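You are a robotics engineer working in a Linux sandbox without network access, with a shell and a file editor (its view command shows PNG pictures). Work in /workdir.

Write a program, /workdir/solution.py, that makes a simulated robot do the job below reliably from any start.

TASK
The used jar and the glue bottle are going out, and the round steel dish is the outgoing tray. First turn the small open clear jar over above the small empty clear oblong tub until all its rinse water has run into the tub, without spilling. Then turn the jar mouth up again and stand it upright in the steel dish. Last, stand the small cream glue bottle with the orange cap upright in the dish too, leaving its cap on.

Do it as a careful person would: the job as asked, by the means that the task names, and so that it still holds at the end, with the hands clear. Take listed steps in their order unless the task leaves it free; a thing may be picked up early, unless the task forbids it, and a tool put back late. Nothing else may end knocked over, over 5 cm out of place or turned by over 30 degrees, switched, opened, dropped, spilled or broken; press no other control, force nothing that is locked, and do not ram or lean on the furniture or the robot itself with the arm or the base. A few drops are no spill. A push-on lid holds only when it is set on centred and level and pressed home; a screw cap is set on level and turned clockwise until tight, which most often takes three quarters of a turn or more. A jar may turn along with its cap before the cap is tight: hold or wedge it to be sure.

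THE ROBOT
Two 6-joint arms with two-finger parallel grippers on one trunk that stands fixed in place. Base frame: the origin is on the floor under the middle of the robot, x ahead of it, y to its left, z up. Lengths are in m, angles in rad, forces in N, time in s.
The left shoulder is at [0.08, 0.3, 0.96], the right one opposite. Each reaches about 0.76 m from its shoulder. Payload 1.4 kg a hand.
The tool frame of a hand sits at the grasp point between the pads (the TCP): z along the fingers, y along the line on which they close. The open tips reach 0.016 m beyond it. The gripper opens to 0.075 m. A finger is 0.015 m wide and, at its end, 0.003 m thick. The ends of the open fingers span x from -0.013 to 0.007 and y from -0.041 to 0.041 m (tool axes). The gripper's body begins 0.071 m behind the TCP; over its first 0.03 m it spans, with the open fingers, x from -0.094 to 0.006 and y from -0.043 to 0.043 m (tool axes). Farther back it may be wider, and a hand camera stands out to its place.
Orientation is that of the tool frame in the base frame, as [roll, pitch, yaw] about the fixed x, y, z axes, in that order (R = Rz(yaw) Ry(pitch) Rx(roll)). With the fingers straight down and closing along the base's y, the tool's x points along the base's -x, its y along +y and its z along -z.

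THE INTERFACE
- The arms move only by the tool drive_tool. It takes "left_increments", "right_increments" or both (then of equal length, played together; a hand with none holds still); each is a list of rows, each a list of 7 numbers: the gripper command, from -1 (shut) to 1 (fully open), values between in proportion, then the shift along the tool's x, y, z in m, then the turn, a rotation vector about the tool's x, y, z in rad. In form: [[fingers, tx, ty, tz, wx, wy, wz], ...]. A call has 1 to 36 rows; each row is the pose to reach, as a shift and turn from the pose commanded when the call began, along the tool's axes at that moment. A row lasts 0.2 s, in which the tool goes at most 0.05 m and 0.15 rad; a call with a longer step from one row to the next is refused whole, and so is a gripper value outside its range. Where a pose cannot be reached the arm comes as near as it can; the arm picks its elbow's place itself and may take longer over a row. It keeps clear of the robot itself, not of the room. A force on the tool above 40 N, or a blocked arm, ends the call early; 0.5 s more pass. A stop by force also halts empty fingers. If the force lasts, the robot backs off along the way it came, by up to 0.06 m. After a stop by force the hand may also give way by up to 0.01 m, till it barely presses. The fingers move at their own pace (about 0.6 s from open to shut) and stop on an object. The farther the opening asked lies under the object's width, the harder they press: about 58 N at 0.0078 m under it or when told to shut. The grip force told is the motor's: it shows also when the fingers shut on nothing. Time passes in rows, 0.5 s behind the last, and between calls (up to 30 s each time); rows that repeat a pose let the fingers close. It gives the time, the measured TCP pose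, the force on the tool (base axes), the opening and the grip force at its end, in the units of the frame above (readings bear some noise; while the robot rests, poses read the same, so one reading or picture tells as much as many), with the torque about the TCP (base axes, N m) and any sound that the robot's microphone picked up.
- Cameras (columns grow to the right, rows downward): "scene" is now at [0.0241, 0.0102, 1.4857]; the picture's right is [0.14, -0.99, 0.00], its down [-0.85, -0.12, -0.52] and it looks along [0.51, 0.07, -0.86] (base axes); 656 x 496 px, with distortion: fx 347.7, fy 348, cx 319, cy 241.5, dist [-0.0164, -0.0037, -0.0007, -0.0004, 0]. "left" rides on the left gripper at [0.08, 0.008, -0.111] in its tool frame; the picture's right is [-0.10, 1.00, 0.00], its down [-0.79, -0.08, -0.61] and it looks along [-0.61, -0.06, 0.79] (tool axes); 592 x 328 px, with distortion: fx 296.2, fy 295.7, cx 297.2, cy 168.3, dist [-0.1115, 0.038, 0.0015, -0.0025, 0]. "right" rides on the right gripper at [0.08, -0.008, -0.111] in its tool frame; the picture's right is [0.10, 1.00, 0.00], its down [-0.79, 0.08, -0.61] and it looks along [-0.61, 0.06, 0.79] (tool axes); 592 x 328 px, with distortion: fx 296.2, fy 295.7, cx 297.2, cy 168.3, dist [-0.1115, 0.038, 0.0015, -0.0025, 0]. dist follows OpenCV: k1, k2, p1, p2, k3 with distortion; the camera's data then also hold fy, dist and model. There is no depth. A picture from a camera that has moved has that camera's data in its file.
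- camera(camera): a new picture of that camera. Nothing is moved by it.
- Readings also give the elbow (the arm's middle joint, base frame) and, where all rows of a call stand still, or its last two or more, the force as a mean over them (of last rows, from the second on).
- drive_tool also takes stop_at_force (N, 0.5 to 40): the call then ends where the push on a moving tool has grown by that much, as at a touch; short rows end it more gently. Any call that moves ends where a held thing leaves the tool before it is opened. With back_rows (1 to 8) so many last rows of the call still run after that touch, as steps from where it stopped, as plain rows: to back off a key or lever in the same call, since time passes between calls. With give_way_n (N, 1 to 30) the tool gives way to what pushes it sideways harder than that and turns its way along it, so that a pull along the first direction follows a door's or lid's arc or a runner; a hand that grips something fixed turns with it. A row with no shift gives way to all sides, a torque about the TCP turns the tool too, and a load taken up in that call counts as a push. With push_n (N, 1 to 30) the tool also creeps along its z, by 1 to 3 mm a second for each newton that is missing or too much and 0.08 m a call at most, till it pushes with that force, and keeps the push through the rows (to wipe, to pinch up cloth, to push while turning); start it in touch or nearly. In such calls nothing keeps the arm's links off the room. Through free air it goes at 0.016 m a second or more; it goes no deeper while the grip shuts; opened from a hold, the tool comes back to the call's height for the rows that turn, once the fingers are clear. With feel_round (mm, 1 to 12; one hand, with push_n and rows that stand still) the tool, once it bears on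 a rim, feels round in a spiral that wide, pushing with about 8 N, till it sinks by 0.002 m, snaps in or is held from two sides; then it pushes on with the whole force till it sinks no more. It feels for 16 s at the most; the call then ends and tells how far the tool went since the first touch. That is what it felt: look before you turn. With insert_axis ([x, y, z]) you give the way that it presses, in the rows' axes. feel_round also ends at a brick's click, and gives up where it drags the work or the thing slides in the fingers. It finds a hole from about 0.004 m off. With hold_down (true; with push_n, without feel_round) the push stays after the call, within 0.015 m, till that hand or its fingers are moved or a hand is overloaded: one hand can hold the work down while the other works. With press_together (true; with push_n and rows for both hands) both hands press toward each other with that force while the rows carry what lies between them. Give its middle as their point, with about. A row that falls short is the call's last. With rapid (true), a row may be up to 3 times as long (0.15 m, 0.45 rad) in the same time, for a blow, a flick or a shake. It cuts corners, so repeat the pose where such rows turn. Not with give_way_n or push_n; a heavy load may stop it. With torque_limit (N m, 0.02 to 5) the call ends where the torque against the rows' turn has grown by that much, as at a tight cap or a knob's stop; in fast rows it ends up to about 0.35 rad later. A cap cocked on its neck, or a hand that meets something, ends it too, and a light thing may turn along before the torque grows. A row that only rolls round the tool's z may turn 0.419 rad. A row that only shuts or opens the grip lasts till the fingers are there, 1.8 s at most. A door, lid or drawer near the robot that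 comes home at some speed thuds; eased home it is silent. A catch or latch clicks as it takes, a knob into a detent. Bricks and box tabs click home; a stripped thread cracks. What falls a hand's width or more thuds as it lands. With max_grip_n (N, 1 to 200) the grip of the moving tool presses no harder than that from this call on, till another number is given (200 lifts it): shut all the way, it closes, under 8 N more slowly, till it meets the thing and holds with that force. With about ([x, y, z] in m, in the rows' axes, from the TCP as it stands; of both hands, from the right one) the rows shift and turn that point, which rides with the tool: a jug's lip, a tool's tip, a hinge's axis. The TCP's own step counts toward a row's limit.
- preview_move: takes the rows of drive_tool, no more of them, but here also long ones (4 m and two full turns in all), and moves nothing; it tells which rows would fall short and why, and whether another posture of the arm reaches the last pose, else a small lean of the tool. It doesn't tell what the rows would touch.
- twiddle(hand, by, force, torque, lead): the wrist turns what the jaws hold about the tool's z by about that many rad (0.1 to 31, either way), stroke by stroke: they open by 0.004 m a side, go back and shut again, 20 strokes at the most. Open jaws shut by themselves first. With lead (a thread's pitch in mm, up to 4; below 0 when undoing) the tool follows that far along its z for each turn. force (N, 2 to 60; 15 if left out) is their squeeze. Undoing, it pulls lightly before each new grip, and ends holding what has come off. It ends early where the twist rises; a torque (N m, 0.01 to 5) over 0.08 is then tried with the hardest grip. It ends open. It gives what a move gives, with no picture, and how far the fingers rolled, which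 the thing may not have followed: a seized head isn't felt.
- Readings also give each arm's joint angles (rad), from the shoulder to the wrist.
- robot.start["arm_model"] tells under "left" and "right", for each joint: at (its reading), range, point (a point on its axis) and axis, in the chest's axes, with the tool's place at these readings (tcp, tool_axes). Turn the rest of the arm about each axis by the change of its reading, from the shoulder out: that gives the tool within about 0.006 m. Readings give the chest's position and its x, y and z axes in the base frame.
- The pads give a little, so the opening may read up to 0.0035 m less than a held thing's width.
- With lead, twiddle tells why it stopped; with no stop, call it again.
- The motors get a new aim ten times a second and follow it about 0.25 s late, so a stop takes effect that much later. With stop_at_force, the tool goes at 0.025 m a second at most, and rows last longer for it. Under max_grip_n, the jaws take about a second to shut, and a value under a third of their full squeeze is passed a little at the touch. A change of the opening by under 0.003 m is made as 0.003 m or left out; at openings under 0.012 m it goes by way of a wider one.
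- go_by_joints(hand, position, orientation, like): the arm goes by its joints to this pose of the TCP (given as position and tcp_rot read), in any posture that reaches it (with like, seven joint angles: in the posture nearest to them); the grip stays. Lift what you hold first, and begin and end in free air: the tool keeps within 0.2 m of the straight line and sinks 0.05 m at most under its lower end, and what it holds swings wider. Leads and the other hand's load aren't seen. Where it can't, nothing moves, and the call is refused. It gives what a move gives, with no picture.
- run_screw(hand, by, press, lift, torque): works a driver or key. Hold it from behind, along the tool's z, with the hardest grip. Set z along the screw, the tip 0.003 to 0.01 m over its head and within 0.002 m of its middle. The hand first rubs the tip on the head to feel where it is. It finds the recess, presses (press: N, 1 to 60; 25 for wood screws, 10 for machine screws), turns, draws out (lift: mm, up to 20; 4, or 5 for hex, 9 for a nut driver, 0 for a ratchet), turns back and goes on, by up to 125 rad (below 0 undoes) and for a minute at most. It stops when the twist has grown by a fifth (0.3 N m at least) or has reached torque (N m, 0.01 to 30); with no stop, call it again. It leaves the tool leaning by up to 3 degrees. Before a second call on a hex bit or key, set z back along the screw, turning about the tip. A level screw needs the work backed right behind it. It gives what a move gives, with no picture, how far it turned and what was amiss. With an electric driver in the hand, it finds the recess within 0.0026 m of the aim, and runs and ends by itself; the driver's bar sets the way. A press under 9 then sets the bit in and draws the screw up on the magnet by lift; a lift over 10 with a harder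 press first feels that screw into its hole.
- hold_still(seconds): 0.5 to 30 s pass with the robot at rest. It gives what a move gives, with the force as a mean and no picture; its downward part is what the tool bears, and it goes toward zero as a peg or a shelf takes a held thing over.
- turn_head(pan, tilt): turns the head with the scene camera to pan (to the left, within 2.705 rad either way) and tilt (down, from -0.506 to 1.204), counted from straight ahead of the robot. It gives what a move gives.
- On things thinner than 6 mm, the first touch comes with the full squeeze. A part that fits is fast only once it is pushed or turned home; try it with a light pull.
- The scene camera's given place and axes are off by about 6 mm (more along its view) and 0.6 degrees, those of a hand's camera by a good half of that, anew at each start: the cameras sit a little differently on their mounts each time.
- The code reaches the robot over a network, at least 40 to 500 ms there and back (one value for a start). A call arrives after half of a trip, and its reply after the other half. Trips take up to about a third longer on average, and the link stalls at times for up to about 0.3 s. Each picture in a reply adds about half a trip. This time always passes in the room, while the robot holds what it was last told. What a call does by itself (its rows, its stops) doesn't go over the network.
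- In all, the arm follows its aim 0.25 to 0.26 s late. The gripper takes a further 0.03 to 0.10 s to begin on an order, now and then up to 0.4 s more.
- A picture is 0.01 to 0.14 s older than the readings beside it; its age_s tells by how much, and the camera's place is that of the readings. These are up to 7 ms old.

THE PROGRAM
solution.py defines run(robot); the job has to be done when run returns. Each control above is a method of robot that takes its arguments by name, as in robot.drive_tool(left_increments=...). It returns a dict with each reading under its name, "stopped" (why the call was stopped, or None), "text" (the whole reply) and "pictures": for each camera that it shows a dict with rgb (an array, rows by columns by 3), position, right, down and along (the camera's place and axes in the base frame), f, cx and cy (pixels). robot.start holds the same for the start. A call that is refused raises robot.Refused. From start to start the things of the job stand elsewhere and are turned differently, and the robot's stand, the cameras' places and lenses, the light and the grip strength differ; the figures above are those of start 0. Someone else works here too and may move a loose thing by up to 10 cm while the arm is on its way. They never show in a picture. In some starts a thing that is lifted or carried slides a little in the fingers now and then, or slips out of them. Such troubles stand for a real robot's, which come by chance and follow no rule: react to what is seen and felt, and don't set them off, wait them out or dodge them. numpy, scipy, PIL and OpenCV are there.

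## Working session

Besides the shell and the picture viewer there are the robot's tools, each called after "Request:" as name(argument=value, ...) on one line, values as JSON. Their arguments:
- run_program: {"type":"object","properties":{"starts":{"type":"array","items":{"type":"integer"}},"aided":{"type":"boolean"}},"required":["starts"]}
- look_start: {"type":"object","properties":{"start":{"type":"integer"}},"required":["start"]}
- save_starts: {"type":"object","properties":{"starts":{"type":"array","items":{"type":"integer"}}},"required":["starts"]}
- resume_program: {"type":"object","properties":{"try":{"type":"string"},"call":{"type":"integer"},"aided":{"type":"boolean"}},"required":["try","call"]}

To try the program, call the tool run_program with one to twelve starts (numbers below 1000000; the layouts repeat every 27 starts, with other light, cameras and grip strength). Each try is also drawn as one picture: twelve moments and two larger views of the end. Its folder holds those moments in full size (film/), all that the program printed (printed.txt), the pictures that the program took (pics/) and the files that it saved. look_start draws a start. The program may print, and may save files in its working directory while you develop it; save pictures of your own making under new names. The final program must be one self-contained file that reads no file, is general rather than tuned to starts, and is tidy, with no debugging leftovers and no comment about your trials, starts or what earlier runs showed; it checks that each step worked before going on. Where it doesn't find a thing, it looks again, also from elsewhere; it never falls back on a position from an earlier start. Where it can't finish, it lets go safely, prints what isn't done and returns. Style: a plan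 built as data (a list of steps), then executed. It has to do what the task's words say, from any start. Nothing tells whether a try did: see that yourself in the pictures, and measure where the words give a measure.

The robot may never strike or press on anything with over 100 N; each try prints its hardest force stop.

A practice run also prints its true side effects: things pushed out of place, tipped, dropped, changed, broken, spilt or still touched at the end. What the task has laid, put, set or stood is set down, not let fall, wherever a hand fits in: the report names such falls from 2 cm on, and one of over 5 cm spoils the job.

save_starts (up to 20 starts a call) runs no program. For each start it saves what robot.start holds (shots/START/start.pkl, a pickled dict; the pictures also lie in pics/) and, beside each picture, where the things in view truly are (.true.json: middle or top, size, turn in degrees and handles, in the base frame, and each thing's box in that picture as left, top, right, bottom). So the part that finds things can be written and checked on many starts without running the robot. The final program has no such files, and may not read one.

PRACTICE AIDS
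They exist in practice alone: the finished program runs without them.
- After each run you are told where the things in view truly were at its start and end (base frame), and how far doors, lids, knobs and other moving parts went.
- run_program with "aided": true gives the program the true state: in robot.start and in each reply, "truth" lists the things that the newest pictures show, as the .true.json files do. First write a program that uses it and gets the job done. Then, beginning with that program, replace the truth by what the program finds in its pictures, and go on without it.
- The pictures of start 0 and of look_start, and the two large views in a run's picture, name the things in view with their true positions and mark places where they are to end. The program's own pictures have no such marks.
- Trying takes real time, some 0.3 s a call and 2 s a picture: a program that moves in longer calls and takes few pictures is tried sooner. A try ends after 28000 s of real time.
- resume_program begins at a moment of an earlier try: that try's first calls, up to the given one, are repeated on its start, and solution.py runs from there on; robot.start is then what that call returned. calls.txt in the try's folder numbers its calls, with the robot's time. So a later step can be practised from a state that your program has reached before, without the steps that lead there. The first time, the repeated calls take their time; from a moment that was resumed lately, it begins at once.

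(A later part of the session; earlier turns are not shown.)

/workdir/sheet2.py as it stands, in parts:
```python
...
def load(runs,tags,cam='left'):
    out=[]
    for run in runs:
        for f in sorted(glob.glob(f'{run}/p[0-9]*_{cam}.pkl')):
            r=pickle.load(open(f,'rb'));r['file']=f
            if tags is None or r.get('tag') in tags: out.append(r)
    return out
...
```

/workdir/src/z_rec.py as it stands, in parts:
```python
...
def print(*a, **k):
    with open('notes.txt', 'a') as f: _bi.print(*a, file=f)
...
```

```bash
cd /workdir && wc -l src/* && cat src/f_job.py
```

```text
   73 src/a_head.py
  183 src/b_arm.py
  160 src/c_eyes.py
  212 src/c_see.py
  176 src/c_see_old.py
   62 src/c_shapes.py
   22 src/c_stub.py
   84 src/d_hand.py
  187 src/e_plan.py
  151 src/f_aid.py
  352 src/f_job.py
    8 src/x_carry.py
   20 src/y_exp.py
    7 src/y_fail.py
   29 src/y_mov.py
  102 src/z_rec.py
 1828 total
# ---------------------------------------------------------------------------- the job

HEAD_ANGLES = [(0.2, 1.0), (0.35, 0.9), (0.05, 1.1), (0.2, 1.0)]    # pan and tilt
LOOKOUTS = [(-0.03, -0.07, 0.21), (-0.04, -0.21, 0.21)]     # for the hand, from the table's corner
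ON_FLOOR = np.array([0, 0, DISH_FLOOR_Z - TABLE_Z, 0])      # the seat in the middle of the dish
CLEAR_Z = TABLE_Z + 0.13    # above all the things of the job
GRIP_FORCE = 45.0


class Job:
    """The steps of the plan. Each can be begun again after trouble."""

    def __init__(self, robot):
        self.robot, self.hand = robot, Hand(robot)
        self.arm, self.eyes = self.hand.arm, Eyes(robot, self.hand)
        self.home = self.aside = (self.hand.p + 0.08 * UP, self.hand.R)    # aside: out of the head's view
        self.places = Places()
        self.seats = {}     # of the things that stand in the dish, the place counted from the dish's
        self.load = None
        self.emptied = False

    # -------- moving

    def balls(self):
        return self.hand.balls(self.load)

    def blocks(self):
        return obstacles(self.places, without=[self.load.name] if self.load else [])

    def travel(self, p, R):
        """Go to a pose by a free way."""
        goal = p, self.arm.within_limits(p, R)
        self.hand.follow(*self.arm.pose(route(self.arm, self.hand.aim, goal, self.balls(), self.blocks())))

    def rise(self):
        """Lift the hand and its load above everything that stands on the table."""
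        balls = self.balls()
        lowest = (self.hand.p[2] + balls[:, :3] @ self.hand.R[2] - balls[:, 3]).min()
        if lowest < CLEAR_Z:
            self.hand.shift(UP * (CLEAR_Z - lowest), 0.08)

    # -------- looking

    def loose(self):
        """The things that should stand on the table."""
        return [name for name in FROM_AFAR if name not in self.seats and not (self.load and self.load.name == name)]

    def survey(self, view=None):
        """Bring the places up to date from a view, by default a new one of the head."""
        self.eyes.survey(view or self.eyes.from_head(self.load), self.places, self.loose())
        if "dish" in self.places:
            self.places.update({name: self.places["dish"] + seat for name, seat in self.seats.items()})

    def find(self, *names):
        """Make sure that the places of these things are known: look with the head at several angles,
        with the arm out of the way, and then with the hand camera, in the dish and over the table."""
        def missing():
            return [name for name in ("table", *names) if name not in self.places]

        for pan, tilt in HEAD_ANGLES:
            if missing():
                self.robot.turn_head(pan=pan, tilt=tilt)
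                self.survey()
            if missing() and "table" in self.places:
                self.travel(*self.aside)
        for name in missing():
            if name in KINDS and "dish" in self.places and not self.load:
                for seat in self.seen_in_dish({name: ON_FLOOR}, 0.045).values():
                    self.places[name] = self.places["dish"] + seat
        for lookout in LOOKOUTS:
            if missing() and "table" in self.places:
                self.travel(self.places["table"][:3] + lookout, self.home[1])
                self.eyes.look(self.load)
                self.survey(self.eyes.from_hand(self.hand.p, self.hand.R))
        if missing():
            raise Trouble(f"the {missing()[0]} is not to be seen")

    def sightings(self, name, p, R):
        """Go to one point after another near p from which the hand camera sees a thing well, and measure it."""
        points = vantages(self.arm, p, R, self.balls(), self.blocks())
        for _ in range(3):
            if not len(points):
                return
            share = self.eyes.share_seen(name, self.places[name], points, R)
            point = points[np.argmax(share - 3 * np.linalg.norm(points - p, axis=1))]
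            points = points[np.linalg.norm(points - point, axis=1) > 0.04]
            self.travel(point, R)
            self.watch()
            self.eyes.look(self.load)
            seen = self.eyes.calibrate(name, self.places)
            if seen is not None:
                yield seen

    def sight(self, name, p, R):
        """The place of a thing as the hand camera first measures it from near p."""
        seen = next(self.sightings(name, p, R), None)
        if seen is None:
            self.places.lose(name)
        return seen

    def seen_in_dish(self, seats, reach):
        """The measured seats of those things that stand upright within reach of the given ones."""
        found = {}
        for dish in self.sightings("dish", self.places["dish"][:3] + 0.17 * UP, self.hand.aim[1]):
            for name in seats.keys() - found.keys():
                seen = self.eyes.measure(name, dish + seats[name], reach)
                if seen is not None:
                    found[name] = ON_FLOOR + (seen - dish) * (1, 1, 0, 0)
            if len(found) == len(seats):
                break
        return found

    def watch(self):
        """See with the head that nothing has been moved since it last looked."""
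        now = dict(self.places)
        self.eyes.survey(self.eyes.from_head(self.load), now, self.loose())
        for name in now.keys() & self.places.keys():
            if np.linalg.norm((now[name] - self.places[name])[:2]) > 0.015:
                raise Trouble(f"the {name} has been moved")

    def check(self, name, seen):
        """Measure a thing again from where the hand now is, unless it is out of sight."""
        self.eyes.look(self.load)
        if self.eyes.share_seen(name, seen, [self.hand.p], self.hand.R)[0] < 0.3:
            return seen
        seen = self.eyes.measure(name, seen)
        if seen is None:
            self.places.lose(name)
        return seen

    def come_down(self, name, seen, goal, heights, way=UP):
        """Lower the hand by stations, which lie along a way, toward the pose that goal gives
        for a thing's measured place."""
        for height in heights:
            for _ in range(3):
                p, R = goal(seen)
                self.hand.reach(p + height * way, R)
                seen = self.check(name, seen)
                miss = goal(seen)[0] + height * way - self.hand.p
                error = max(np.linalg.norm(miss[:2]) / (0.003 + 0.04 * height),
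                            abs(miss[2]) / (0.007 + 0.12 * height))
                if error < 1:
                    break
            if error > 2:
                raise Trouble(f"the hand does not settle over the {name}")
        return seen

    # -------- handling

    def grasp_axes(self, name):
        """The tool axes for a grasp; for the bottle, with a pitch that suits the dish as well."""
        kind, blocks = KINDS[name], obstacles(self.places, without=[name])
        options = []
        for pitch in kind.pitches:
            merit, R = best_stance(self.arm, self.places[name][:3] + UP * kind.grip_height, pitch, MAX_OPENING, blocks)
            if self.seats:
                spot = bottle_spot(self.places)
                merit = min(merit, dish_stance(self.arm, self.places, name, spot, pitch, kind.grip_height)[0])
            options.append((merit - view_cost(pitch), R))
        merit, R = max(options, key=lambda option: option[0])
        if merit < -0.004:
            raise Trouble(f"there is no room to grasp the {name}")
        return R

    def holds(self, name):
        return abs(self.hand.width - 2 * KINDS[name].radius) < 0.005

    def check_grip(self):
        """Put the load back, to be taken anew, if it has slid far in the fingers."""
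        name = self.load.name
        if not self.holds(name) or self.load.grip_height() > KINDS[name].grip_height + 0.016:
            self.put_back()
            raise Trouble(f"the {name} slid in the fingers")

    def take(self, name):
        """Grasp a thing from above, lift it and see that it sits well in the fingers."""
        if self.load:
            return
        self.find(name, "dish")
        kind = KINDS[name]
        R = self.grasp_axes(name)
        grip = UP * kind.grip_height + 0.003 * unit(R[:, 0] * (1, 1, 0))    # the pads lie behind the tool point
        self.hand.grip(MAX_OPENING)
        seen = self.sight(name, self.places[name][:3] + grip + 0.10 * UP, R)
        seen = self.come_down(name, seen, lambda place: (place[:3] + grip, R), (0.10, 0.045, 0))
        foot, axis = (np.array([seen[:3] - self.hand.p, UP]) @ self.hand.R) * (1, 0, 1)
        self.hand.grip(0, GRIP_FORCE)
        if not self.holds(name):
            self.hand.grip(MAX_OPENING)
            raise Trouble(f"the fingers missed the {name}")
        self.load = Load(name, foot, unit(axis), (seen[:3], self.hand.R), name == "jar" and not self.emptied)
        self.rise()
        self.aside = self.hand.aim
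        self.eyes.look(self.load)
        self.check_grip()

    def pour(self):
        """Turn the jar over slowly above the tub, let it drain, turn it back and see that it is empty."""
        self.take("jar")
        self.find("tub")
        tub = self.places["tub"]
        seen = self.sight("tub", tub[:3] + 0.17 * UP, pour_rotations(self.arm, tub)[0])
        for _ in range(3):
            foot, tub = self.load.foot, (seen + self.places["tub"]) / 2
            points, rotations = pour_path(self.arm, tub, self.load, self.balls(), self.blocks())
            self.travel(points[0], rotations[0])
            self.watch()
            seen = self.check("tub", seen)
            if np.linalg.norm(self.load.foot - foot) < 0.005 and np.linalg.norm((seen - tub)[:2]) < 0.012:
                break
        else:
            raise Trouble("the jar does not come to lie over the tub")
        self.check_grip()
        try:
            self.hand.follow(points, rotations, spin=0.11, dwell=15)
            tilt = math.acos((self.hand.R @ self.load.axis)[2])
        finally:    # however far it got, the jar is turned back over the tub
            last = (rotations * self.hand.aim[1]).sum((1, 2)).argmax()
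            self.hand.follow(points[last::-1], rotations[last::-1])
        self.travel(*self.aside)
        self.eyes.look(self.load)
        if tilt < FULL_TILTS[-1] - rad(5) or self.load.wet:
            raise Trouble("there is still water in the jar")
        self.emptied, self.eyes.shapes["jar"] = True, EMPTY_JAR

    def set_down(self, z):
        """Lower the load in small steps till it bears, which should be with the tool at height z; let go."""
        free = min(self.hand.lag()[2], -0.002)
        for _ in range(16):
            before = self.hand.p[2]
            self.hand.shift(-0.0035 * UP, 0.03)
            pressed = free - self.hand.lag()[2]
            if before - self.hand.p[2] < 0.0012 and pressed > (0.003 if self.hand.p[2] < z + 0.007 else 0.008):
                break
        if abs(self.hand.p[2] - z) > 0.02:
            raise Trouble(f"the {self.load.name} does not come to stand")
        self.hand.shift(max(pressed, 0.003) * UP, 0.03)
        self.hand.grip(KINDS[self.load.name].release)
        self.load, self.aside = None, self.home
        self.hand.shift(0.11 * UP, 0.08)

    def put_back(self):
        """Stand the load, if there is one, where it was taken from."""
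        if not self.load:
            return
        foot, R = self.load.origin
        R = uprighting(R @ self.load.axis) @ R
        p = foot - R @ self.load.foot
        self.travel(p + 0.07 * UP, R)
        for height in (0.05, 0.015):
            self.hand.reach(p + height * UP, R)
        self.set_down(p[2])

    def stand(self, name):
        """Set a thing down upright at its seat in the dish and see that it stands."""
        if name not in self.seats:
            self.take(name)
            self.find("dish")
            load, places = self.load, self.places
            grip_height, way = load.grip_height(), UP
            if name == "jar":
                seat = KINDS[name].off_centre * jar_side(self.arm, places, load.pitch(), grip_height)
            else:
                seat = bottle_spot(places) - places["dish"][:2]
                way = np.r_[0.12 * unit(seat), 1]   # slants in from the side away from the jar
            stance = dish_stance(self.arm, places, name, places["dish"][:2] + seat, load.pitch(), grip_height)[1]
            if stance is None:
                raise Trouble("the dish is out of reach")
            seat = ON_FLOOR + np.r_[seat, 0, 0]

            def goal(dish):
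                return (dish + seat)[:3] - self.hand.R @ load.foot, uprighting(stance @ load.axis) @ stance

            R = goal(places["dish"])[1]
            seen = self.sight("dish", (places["dish"] + seat)[:3] - R @ load.foot + 0.10 * UP, R)
            seen = self.come_down("dish", seen, goal, (0.10, 0.05, 0.015), way)
            self.set_down(goal(seen)[0][2])
            self.seats[name] = seat
            self.places[name] = self.places["dish"] + seat
        self.confirm()

    def confirm(self):
        """See that what has been set down stands upright in the dish, and note where."""
        self.find("dish")
        found = self.seen_in_dish(self.seats, 0.015)
        for name in self.seats:
            if name not in found:
                raise Trouble(f"the {name} is not seen to stand in the dish")
            self.seats[name], self.places[name] = found[name], self.places["dish"] + found[name]

    def withdraw(self):
        self.travel(*self.home)

    # -------- after trouble

    def recover(self):
        """Open fingers that have lost their load, get out of the way and look at the table again."""
        self.hand.read(self.robot.hold_still(seconds=0.5))
        if self.load and self.hand.width < KINDS[self.load.name].radius:
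            self.load, self.aside = None, self.home
            self.hand.grip(MAX_OPENING)
        self.rise()
        self.travel(*self.aside)
        self.survey()


# ---------------------------------------------------------------------------- the plan

PLAN = [
    ("find the things", Job.find, "jar", "tub", "dish", "bottle"),
    ("take the jar", Job.take, "jar"),
    ("empty the jar into the tub", Job.pour),
    ("stand the jar in the dish", Job.stand, "jar"),
    ("take the glue bottle", Job.take, "bottle"),
    ("stand the glue bottle in the dish", Job.stand, "bottle"),
]
FINISH = [      # done however far the plan got
    ("set down what is still held", Job.put_back),
    ("draw the hand back", Job.withdraw),
]
ATTEMPTS = 6


def attempt(job, what, action, *arguments):
    """Do a step once; tell whether it worked."""
    try:
        action(job, *arguments)
    except (Trouble, job.robot.Refused) as trouble:
        print(f"Trouble while trying to {what}: {trouble}")
        return False
    return True


def execute(job, steps):
    """Do the steps in order, each till it has worked; give those that are left undone."""
    for index, step in enumerate(steps):
        for _ in range(ATTEMPTS):
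            if attempt(job, *step):
                break
            attempt(job, "recover", Job.recover)
        else:
            return steps[index:]
    return []


def run(robot):
    job = Job(robot)
    undone = execute(job, PLAN) + execute(job, FINISH)
    if undone:
        print("Not done:", "; ".join(step[0] for step in undone))
    else:
        print("Done: the jar is emptied and stands in the dish with the glue bottle.")
```

```bash
cd /workdir && cat src/a_head.py src/d_hand.py && ls runs/033_start1005 runs/033_start1005/pics runs/033_start1005/film
```

```text
"""Empty the rinse jar into the tub, then stand the jar and the glue bottle in the steel dish.

The left arm does the work. The head camera finds the things on the table, the hand camera
measures them again from close by before every grasp, pour and set-down, and each move is
checked against a model of the arm and of what stands on the table.
"""
import copy
import itertools
import math
from dataclasses import dataclass, replace

import cv2
import numpy as np
from scipy.optimize import least_squares
from scipy.spatial.transform import Rotation

rad = math.radians
UP = np.array([0.0, 0.0, 1.0])

# Sizes of the things, in m.
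TABLE_Z = 0.74
JAR_RADIUS, JAR_HEIGHT, NECK_RADIUS = 0.032, 0.088, 0.0235
RING_RADIUS, RING_HEIGHT = 0.027, 0.070          # the white collar under the jar's neck
BOTTLE_RADIUS, BOTTLE_HEIGHT, CAP_RADIUS = 0.017, 0.113, 0.015
DISH_RADIUS, DISH_HEIGHT, DISH_FLOOR_RADIUS, DISH_FLOOR_Z = 0.074, 0.042, 0.062, 0.754
TUB_HALF, TUB_CORNER, TUB_HEIGHT = (0.081, 0.045), 0.018, 0.061
MAX_OPENING = 0.075


class Trouble(Exception):
    """A step did not work."""


def unit(v):
    return v / np.linalg.norm(v, axis=-1, keepdims=True)


def heading(angle):
    """Level unit vector(s) with this azimuth."""
    return np.stack([np.cos(angle), np.sin(angle), np.zeros_like(angle, float)], -1)


def turn(axis, angle):
    """Rotation matrix (or a stack of them) about base axis 0, 1 or 2."""
    angle = np.asarray(angle, float)
    i, j = (axis + 1) % 3, (axis + 2) % 3
    R = np.zeros(angle.shape + (3, 3))
    R[..., axis, axis] = 1
    R[..., i, i] = R[..., j, j] = np.cos(angle)
    R[..., j, i], R[..., i, j] = np.sin(angle), -np.sin(angle)
    return R


def rotvec(R):
    return Rotation.from_matrix(R).as_rotvec()


def uprighting(axis):
    """The smallest rotation that stands this axis upright."""
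    return Rotation.align_vectors([UP], [axis])[0].as_matrix()


def lattice(spread, step):
    """All rows within +- spread, no more than step apart."""
    ticks = [np.linspace(-s, s, 1 + 2 * math.ceil(s / (d + 1e-9))) for s, d in zip(spread, step)]
    return np.stack(np.meshgrid(*ticks), -1).reshape(-1, len(ticks))


def tool_rotation(azimuth, pitch, yaw=0.0, roll=0.0):
    """Tool axes from a level hand, camera below: pitched down, swung right, then rolled."""
    return turn(2, azimuth) @ turn(1, pitch) @ turn(2, -yaw) @ turn(0, -roll) @ turn(1, math.pi / 2)


# ---------------------------------------------------------------------------- moving the hand

class Hand:
    """Drives the left hand. Its reading and its last command are kept as the robot has them;
    p, R and aim tell them as true poses in the base frame."""

    def __init__(self, robot):
        self.robot, self.arm, self.fingers = robot, Arm(robot.start), 1.0
        self.read(robot.start)
        self.command = self.reading

    def read(self, reply):
        axes = Rotation.from_euler("xyz", reply["left_tcp_rot"]).as_matrix()
        self.reading = np.array(reply["left_position"]), axes
        self.width = reply["left_grip_width"]

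    @property
    def p(self):
        return self.arm.true_pose(*self.reading)[0]

    @property
    def R(self):
        return self.arm.true_pose(*self.reading)[1]

    @property
    def aim(self):
        return self.arm.true_pose(*self.command)

    def lag(self):
        """How far the commanded point lies from the measured one."""
        return self.aim[0] - self.p

    def balls(self, load):
        return np.vstack([hand_balls(self.width)] + ([load.balls()] if load else []))

    def drive(self, commands, **options):
        """One row for each command."""
        for first in range(0, len(commands), 36):
            batch, (p0, R0) = commands[first:first + 36], self.command
            rows = [[self.fingers, *(R0.T @ (p - p0)).tolist(), *rotvec(R0.T @ R).tolist()] for p, R in batch]
            reply = self.robot.drive_tool(left_increments=rows, **options)
            self.read(reply)
            if reply["stopped"] or "out of reach" in reply["text"]:
                self.command = self.reading
                raise Trouble(reply["stopped"] or "the arm fell short")
            self.command = batch[-1]

    def follow(self, positions, rotations, speed=0.15, spin=0.6, dwell=0):
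        """Go through closely spaced poses, easing in and out; speed in m/s, spin in rad/s."""
        rotations = np.array([self.aim[1], *map(self.arm.within_limits, positions, rotations)])
        positions = np.vstack([self.aim[0], positions])
        shifts, turns = np.diff(positions, axis=0), rotvec(np.swapaxes(rotations[:-1], 1, 2) @ rotations[1:])
        seconds = np.maximum(np.linalg.norm(shifts, axis=1) / speed, np.linalg.norm(turns, axis=1) / spin)
        clock = np.r_[0, np.cumsum(seconds + 1e-6)]
        count = math.ceil(clock[-1] / 0.2) + 2
        ramp = np.minimum(np.minimum(np.arange(1, count + 1), np.arange(count, 0, -1)), 2.0)
        commands = []
        for at in np.interp(np.cumsum(ramp) / ramp.sum() * clock[-1], clock, np.arange(len(clock))):
            k = min(int(at), len(shifts) - 1)
            p = positions[k] + (at - k) * shifts[k]
            R = rotations[k] @ Rotation.from_rotvec((at - k) * turns[k]).as_matrix()
            commands.append(self.arm.pose(self.arm.posture_as_read(p, R)))
        self.drive(commands + commands[-1:] * dwell)
        if np.linalg.norm(self.lag()) > 0.05 or np.linalg.norm(rotvec(self.aim[1].T @ self.R)) > rad(8):
            raise Trouble("something holds the arm back")

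    def shift(self, by, speed=0.06):
        """Move the commanded point in a straight line. The arm's lag rides along, so the tool moves by as much."""
        p, R = self.aim
        self.follow(np.linspace(p, p + by, 9)[1:], [R] * 8, speed)

    def reach(self, p, R, speed=0.06):
        """Bring the measured pose to p and R, making up for the soft joints.
        Gives up where the tool rests on something."""
        for _ in range(4):
            self.follow([p + self.lag()], [R @ self.R.T @ self.aim[1]], speed, 0.3)
            if (np.abs(p - self.p) < (0.002, 0.002, 0.004)).all() or self.lag()[2] < -0.011:
                return

    def grip(self, opening, force=200.0):
        self.fingers = float(np.clip(2 * opening / MAX_OPENING - 1, -1, 1))
        self.drive([self.command] * 2, max_grip_n=force)


runs/033_start1005:
calls.txt
film
film.png
pics
printed.txt
solution.py

runs/033_start1005/film:
00_0s.png
01_16s.png
02_33s.png
03_48s.png
04_65s.png
05_87s.png
06_101s.png
07_132s.png
08_149s.png
09_172s.png
10_192s.png
11_224s.png

runs/033_start1005/pics:
000_left.json
000_left.png
000_right.json
000_right.png
000_scene.json
000_scene.png
002_scene.json
002_scene.png
006_scene.json
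006_scene.png
007_left.json
007_left.png
009_left.json
009_left.png
013_left.json
013_left.png
019_left.json
019_left.png
024_left.json
024_left.png
026_left.json
026_left.png
033_scene.json
033_scene.png
037_scene.json
037_scene.png
038_left.json
038_left.png
043_left.json
043_left.png
046_left.json
046_left.png
051_left.json
051_left.png
056_left.json
056_left.png
060_left.json
060_left.png
062_left.json
062_left.png
064_left.json
064_left.png
068_left.json
068_left.png
071_scene.json
071_scene.png
072_left.json
072_left.png
075_scene.json
075_scene.png
076_left.json
076_left.png
088_left.json
088_left.png
091_scene.json
091_scene.png
092_left.json
092_left.png
095_left.json
095_left.png
099_left.json
099_left.png
102_left.json
102_left.png
114_scene.json
114_scene.png
115_left.json
115_left.png
118_scene.json
118_scene.png
119_left.json
119_left.png
121_left.json
121_left.png
124_left.json
124_left.png
127_left.json
127_left.png
129_left.json
129_left.png
132_left.json
132_left.png
135_scene.json
135_scene.png
136_left.json
136_left.png
139_left.json
139_left.png
142_left.json
142_left.png
145_left.json
145_left.png
157_scene.json
157_scene.png
158_left.json
158_left.png
```

View /workdir/runs/033_start1005/film.png

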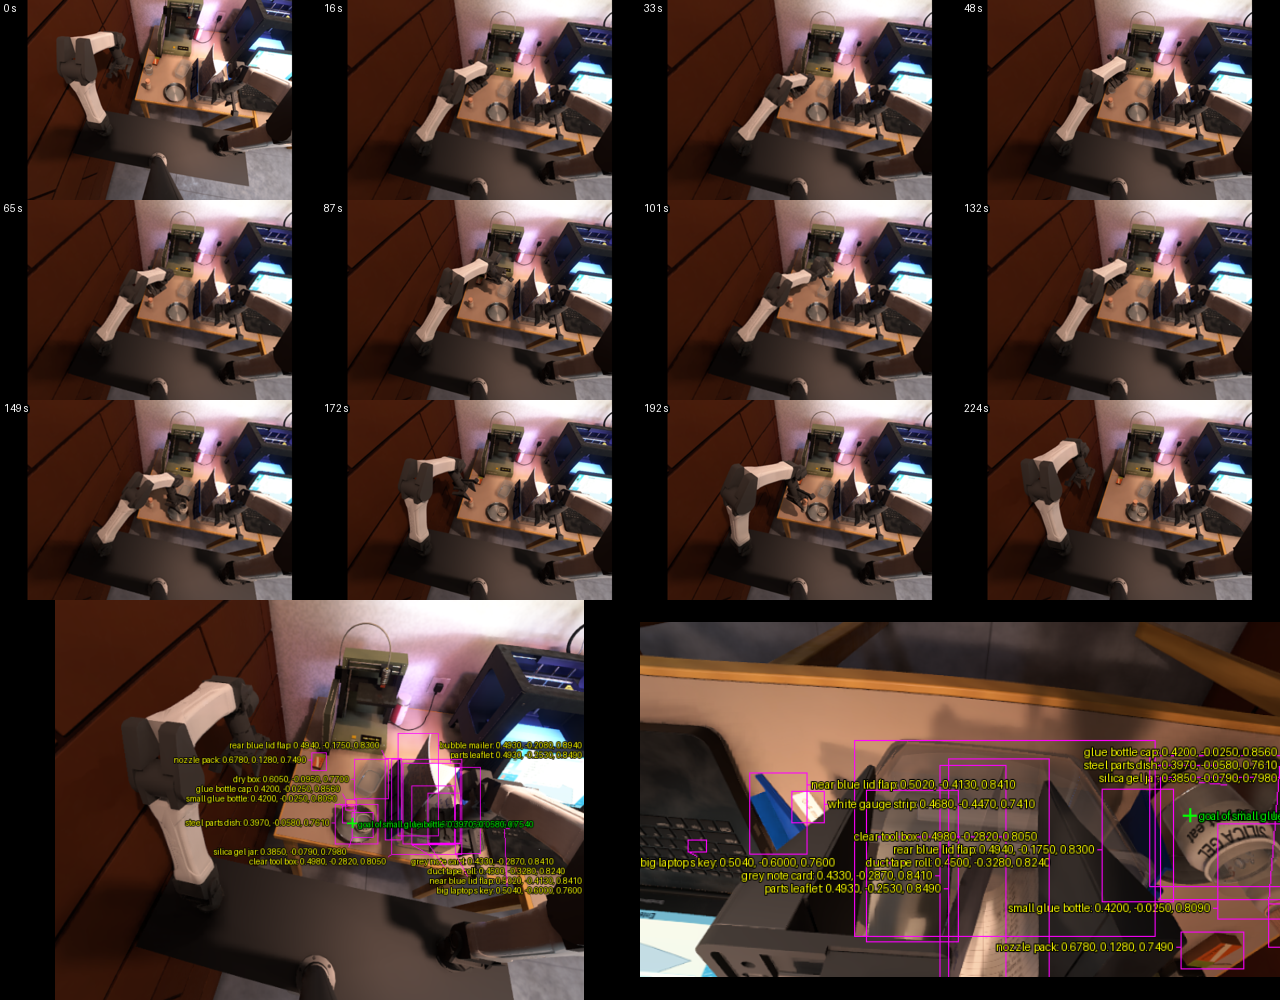

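```bash
cd /workdir && python3 -c "
import cv2, numpy as np, json
d='runs/033_start1005/pics/'
names=['009_left','013_left','019_left','024_left','026_left','038_left']
ims=[cv2.imread(d+n+'.png') for n in names]
for n,i in zip(names,ims):
    cv2.putText(i,n,(5,20),0,0.6,(0,255,255),2)
    j=json.load(open(d+n+'.json')); print(n,j.get('position'),j.get('along'))
cv2.imwrite('v1005.png',np.vstack([np.hstack(ims[i:i+2]) for i in (0,2,4)]))
"; cat src/b_arm.py
```

```text
009_left [0.5915, 0.1729, 1.0099] [-0.1711, -0.0743, -0.9825]
013_left [0.587, 0.1768, 1.0071] [-0.1864, -0.0852, -0.9788]
019_left [0.584, 0.1751, 0.9435] [-0.1882, -0.0843, -0.9785]
024_left [0.5884, 0.1753, 0.9208] [-0.1869, -0.0811, -0.9791]
026_left [0.592, 0.1736, 0.9077] [-0.1343, -0.0603, -0.9891]
038_left [0.5964, 0.1824, 1.0355] [-0.1738, -0.0987, -0.9799]
# ---------------------------------------------------------------------------- arm and room

class Arm:
    """Closed-form kinematics of the left arm. A posture is (azimuth, upper arm's elevation,
    forearm's elevation, wrist pitch, wrist yaw, roll). The true posture differs from the one that
    is read by offsets at the wrist; the tool point is read right in the posture of rest."""

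    def __init__(self, start):
        model = start["arm_model"]["left"]
        live = [i for i, (low, high) in enumerate(model["range"]) if low < high]
        at = np.array(model["at"])[live]
        points = np.array(model["point"])[live] + start["chest position"]
        tcp, axes = np.add(model["tcp"], start["chest position"]), np.array(model["tool_axes"]).T
        wrist = points[5] + axes[:, 2] * ((points[4] - points[5]) @ axes[:, 2])
        self.base, self.wrist_in_tool = points[0], axes.T @ (wrist - tcp)
        azimuth = math.atan2(*(points[3] - self.base)[1::-1])
        plane = [(heading(azimuth) @ (p - self.base), p[2]) for p in (*points[1:4], wrist)]
        links = np.diff(plane, axis=0)
        self.shoulder, self.lengths = plane[0], np.linalg.norm(links, axis=1)
        rise = np.arctan2(links[:, 1], links[:, 0])
        self.rest = np.array([azimuth, rise[0], rise[1], -rise[2], math.pi / 2 - at[4], at[5]])
        self.low, self.high = (np.array(model["range"])[live] + (rad(1), rad(-1))).T - at + self.joints(self.rest)
        self.low[2] = rad(15)   # a straight elbow upsets the force reading
        self.offsets = np.zeros(6)

    @staticmethod
    def joints(q):
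        """The joint angles of a posture, but for a constant each."""
        return np.stack([-q[..., 0], -q[..., 1], q[..., 1] - q[..., 2], q[..., 2] + q[..., 3],
                         -q[..., 4], q[..., 5]], -1)

    def slack(self, q):
        """Angle left to the nearest joint limit; below zero if the posture is out of reach."""
        joints = self.joints(np.stack([q, self.posture_as_read(*self.pose(q))]))
        return np.minimum(joints - self.low, self.high - joints).min((0, -1))

    def within_limits(self, p, R):
        """The tool axes nearest to R in which the arm reaches p."""
        q = self.posture(p, R)
        if self.slack(q) > 0:
            return R
        changes = lattice(np.radians([20, 4]), np.radians([0.5, 1]))
        options = tool_rotation(q[0], q[3] + changes[:, 0], q[4], q[5] + changes[:, 1])
        sizes = np.where(self.slack(self.posture(p, options)) > 0, np.linalg.norm(changes, axis=1), math.inf)
        if sizes.min() == math.inf:
            raise Trouble("the place is out of reach")
        return options[sizes.argmin()]

    def drift(self):
        """How far the offsets would move the tool point in the posture of rest."""
        return self.pose(self.rest + self.offsets)[0] - self.pose(self.rest)[0]

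    def true_pose(self, p, R):
        """The pose that the tool has when it reads p and R."""
        p, R = self.pose(self.posture(p, R) + self.offsets)
        return p - self.drift(), R

    def posture_as_read(self, p, R):
        """The posture that is read when the tool truly has the pose p, R."""
        return self.posture(p + self.drift(), R) - self.offsets

    def posture(self, p, R):
        """Inverse kinematics, elbow up, for one pose or many."""
        wrist = p + R @ self.wrist_in_tool
        out = wrist - self.base
        azimuth = np.arctan2(out[..., 1], out[..., 0])
        z = (turn(2, -azimuth) @ R)[..., 2]
        pitch, yaw = np.arctan2(-z[..., 2], z[..., 0]), np.arcsin(np.clip(-z[..., 1], -1, 1))
        rest = np.swapaxes(tool_rotation(azimuth, pitch, yaw), -1, -2) @ R
        upper, fore, hand = self.lengths
        ahead = np.hypot(out[..., 0], out[..., 1]) - hand * np.cos(pitch) - self.shoulder[0]
        above = wrist[..., 2] + hand * np.sin(pitch) - self.shoulder[1]
        bend = np.arccos(np.clip((ahead ** 2 + above ** 2 - upper ** 2 - fore ** 2) / (2 * upper * fore), -1, 1))
        rise = np.arctan2(above, ahead) + np.arctan2(fore * np.sin(bend), upper + fore * np.cos(bend))
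        roll = -np.arctan2(rest[..., 1, 0], rest[..., 0, 0])
        return np.stack(np.broadcast_arrays(azimuth, rise, rise - bend, pitch, yaw, roll), -1)

    def chain(self, q):
        """Elbow, end of the forearm and wrist centre."""
        along = heading(q[..., 0])
        point = self.base * (1, 1, 0) + along * self.shoulder[0] + UP * self.shoulder[1]
        points = []
        for length, rise in zip(self.lengths, (q[..., 1:2], q[..., 2:3], -q[..., 3:4])):
            point = point + length * (along * np.cos(rise) + UP * np.sin(rise))
            points.append(point)
        return points

    def pose(self, q):
        R = tool_rotation(q[..., 0], q[..., 3], q[..., 4], q[..., 5])
        return self.chain(q)[2] - R @ self.wrist_in_tool, R

    def balls(self, q, in_tool):
        """Centres and radii of balls that cover the forearm, the wrist and those given in tool axes."""
        elbow, end, wrist = self.chain(q)
        p, R = self.pose(q)
        back = (turn(2, q[..., 0]) @ turn(1, q[..., 3]))[..., 2]
        arm = [(elbow + end) / 2, (elbow + 3 * end) / 4, end, wrist + 0.03 * back, wrist + 0.065 * back]
        hand = p[..., None, :] + in_tool[:, :3] @ np.swapaxes(R, -1, -2)
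        return np.concatenate([np.stack(arm, -2), hand], -2), np.r_[[0.042] * len(arm), in_tool[:, 3]]


def hand_balls(opening):
    """Rows (x, y, z, radius) in tool axes that cover the gripper, its camera and the fingers."""
    balls = [(-0.044, 0, z, 0.033) for z in (-0.115, -0.14, -0.166)]
    balls += [(x, y, -0.078, 0.014) for x in (-0.082, -0.044, -0.004) for y in (-0.031, 0, 0.031)]
    balls += [(0.08, 0.008, -0.111, 0.02), (0.05, 0.005, -0.113, 0.009), (0.02, 0.003, -0.115, 0.009)]
    finger = [(-0.009, 0.002, 0.012, 0.004), (0.004, 0.002, 0.012, 0.004),
              (-0.013, 0.005, -0.006, 0.005), (0.005, 0.005, -0.006, 0.005),
              (-0.024, 0.006, -0.024, 0.006), (0.005, 0.005, -0.024, 0.006), (0.003, 0.012, -0.026, 0.007),
              (-0.038, 0.006, -0.038, 0.006), (-0.036, 0.016, -0.044, 0.007), (0.003, 0.021, -0.044, 0.008),
              (0.005, 0.006, -0.044, 0.007), (-0.058, 0.008, -0.050, 0.007), (-0.073, 0.008, -0.056, 0.007)]
    finger += [(x, y, -0.059, 0.008) for x in (-0.087, -0.055, -0.025, 0.004) for y in (0.008, 0.023)]
    balls += [(x, side * (opening / 2 + y), z, r) for x, y, z, r in finger for side in (-1, 1)]
    return np.array(balls)


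@dataclass
class Block:
    """An upright prism with rounded corners; with a hole, a round wall."""
    centre: np.ndarray
    half: tuple
    top: float
    yaw: float = 0.0
    corner: float = 0.0
    bottom: float = 0.0
    hole: float = 0.0

    def distance(self, points):
        """Of points from the surface; below zero inside."""
        level = (points[..., :2] - self.centre[:2]) @ turn(2, self.yaw)[:2, :2]
        over = np.abs(level) - self.half + self.corner
        side = np.linalg.norm(np.maximum(over, 0), axis=-1) + np.minimum(over.max(-1), 0) - self.corner
        if self.hole:
            side = np.maximum(side, self.hole - np.linalg.norm(level, axis=-1))
        height = np.maximum(points[..., 2] - self.top, self.bottom - points[..., 2])
        return np.hypot(np.maximum(side, 0), np.maximum(height, 0)) + np.minimum(np.maximum(side, height), 0)


def drum(centre, radius, top, **more):
    return Block(centre, (radius, radius), top, corner=radius, **more)


# What is fixed at this bench, as x range, y range and top, from the table's near left corner.
FIXTURES = {
    "table": ((0.0, 0.86), (-1.5, 0.0), TABLE_Z),
    "wall": ((-1.0, 2.0), (0.235, 1.0), 3.0),
    "nozzle pack": ((0.32, 0.41), (-0.122, -0.068), 0.76),
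    "filament box": ((0.42, 0.70), (-0.13, -0.07), 0.96),
    "printer base": ((0.475, 0.80), (-0.375, -0.125), 0.80),
    "printer frame": ((0.55, 0.80), (-0.375, -0.11), 1.25),
    "tool box": ((0.02, 0.355), (-0.70, -0.382), 0.88),
    "mailer": ((0.07, 0.29), (-0.55, -0.415), 1.05),
}
CHEST = Block(np.zeros(2), (0.16, 0.46), 0.905, bottom=0.85)


def obstacles(places, without=()):
    """Blocks for the bench and for every thing whose place (x, y, foot height, yaw) is known."""
    corner = places["table"]
    blocks = [CHEST]
    for xs, ys, top in FIXTURES.values():
        middle = corner[:3] + turn(2, corner[3]) @ (np.mean(xs), np.mean(ys), 0)
        blocks.append(Block(middle, (np.ptp(xs) / 2, np.ptp(ys) / 2), top, corner[3]))
    for name, place in places.items():
        if name in without:
            continue
        if name == "jar":
            blocks += [drum(place, JAR_RADIUS, place[2] + 0.06), drum(place, RING_RADIUS, place[2] + JAR_HEIGHT)]
        elif name == "bottle":
            blocks.append(drum(place, BOTTLE_RADIUS, place[2] + BOTTLE_HEIGHT))
        elif name == "dish":
            blocks.append(drum(place, DISH_RADIUS, TABLE_Z + DISH_HEIGHT, hole=DISH_RADIUS - 0.006))
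        elif name == "tub":
            blocks.append(Block(place, TUB_HALF, TABLE_Z + TUB_HEIGHT, place[3], TUB_CORNER))
    return blocks


def clearance(arm, q, in_tool, blocks):
    """Smallest gap between the arm in posture(s) q and the blocks."""
    centres, radii = arm.balls(q, in_tool)
    return np.min([(block.distance(centres) - radii).min(-1) for block in blocks], axis=0)
```

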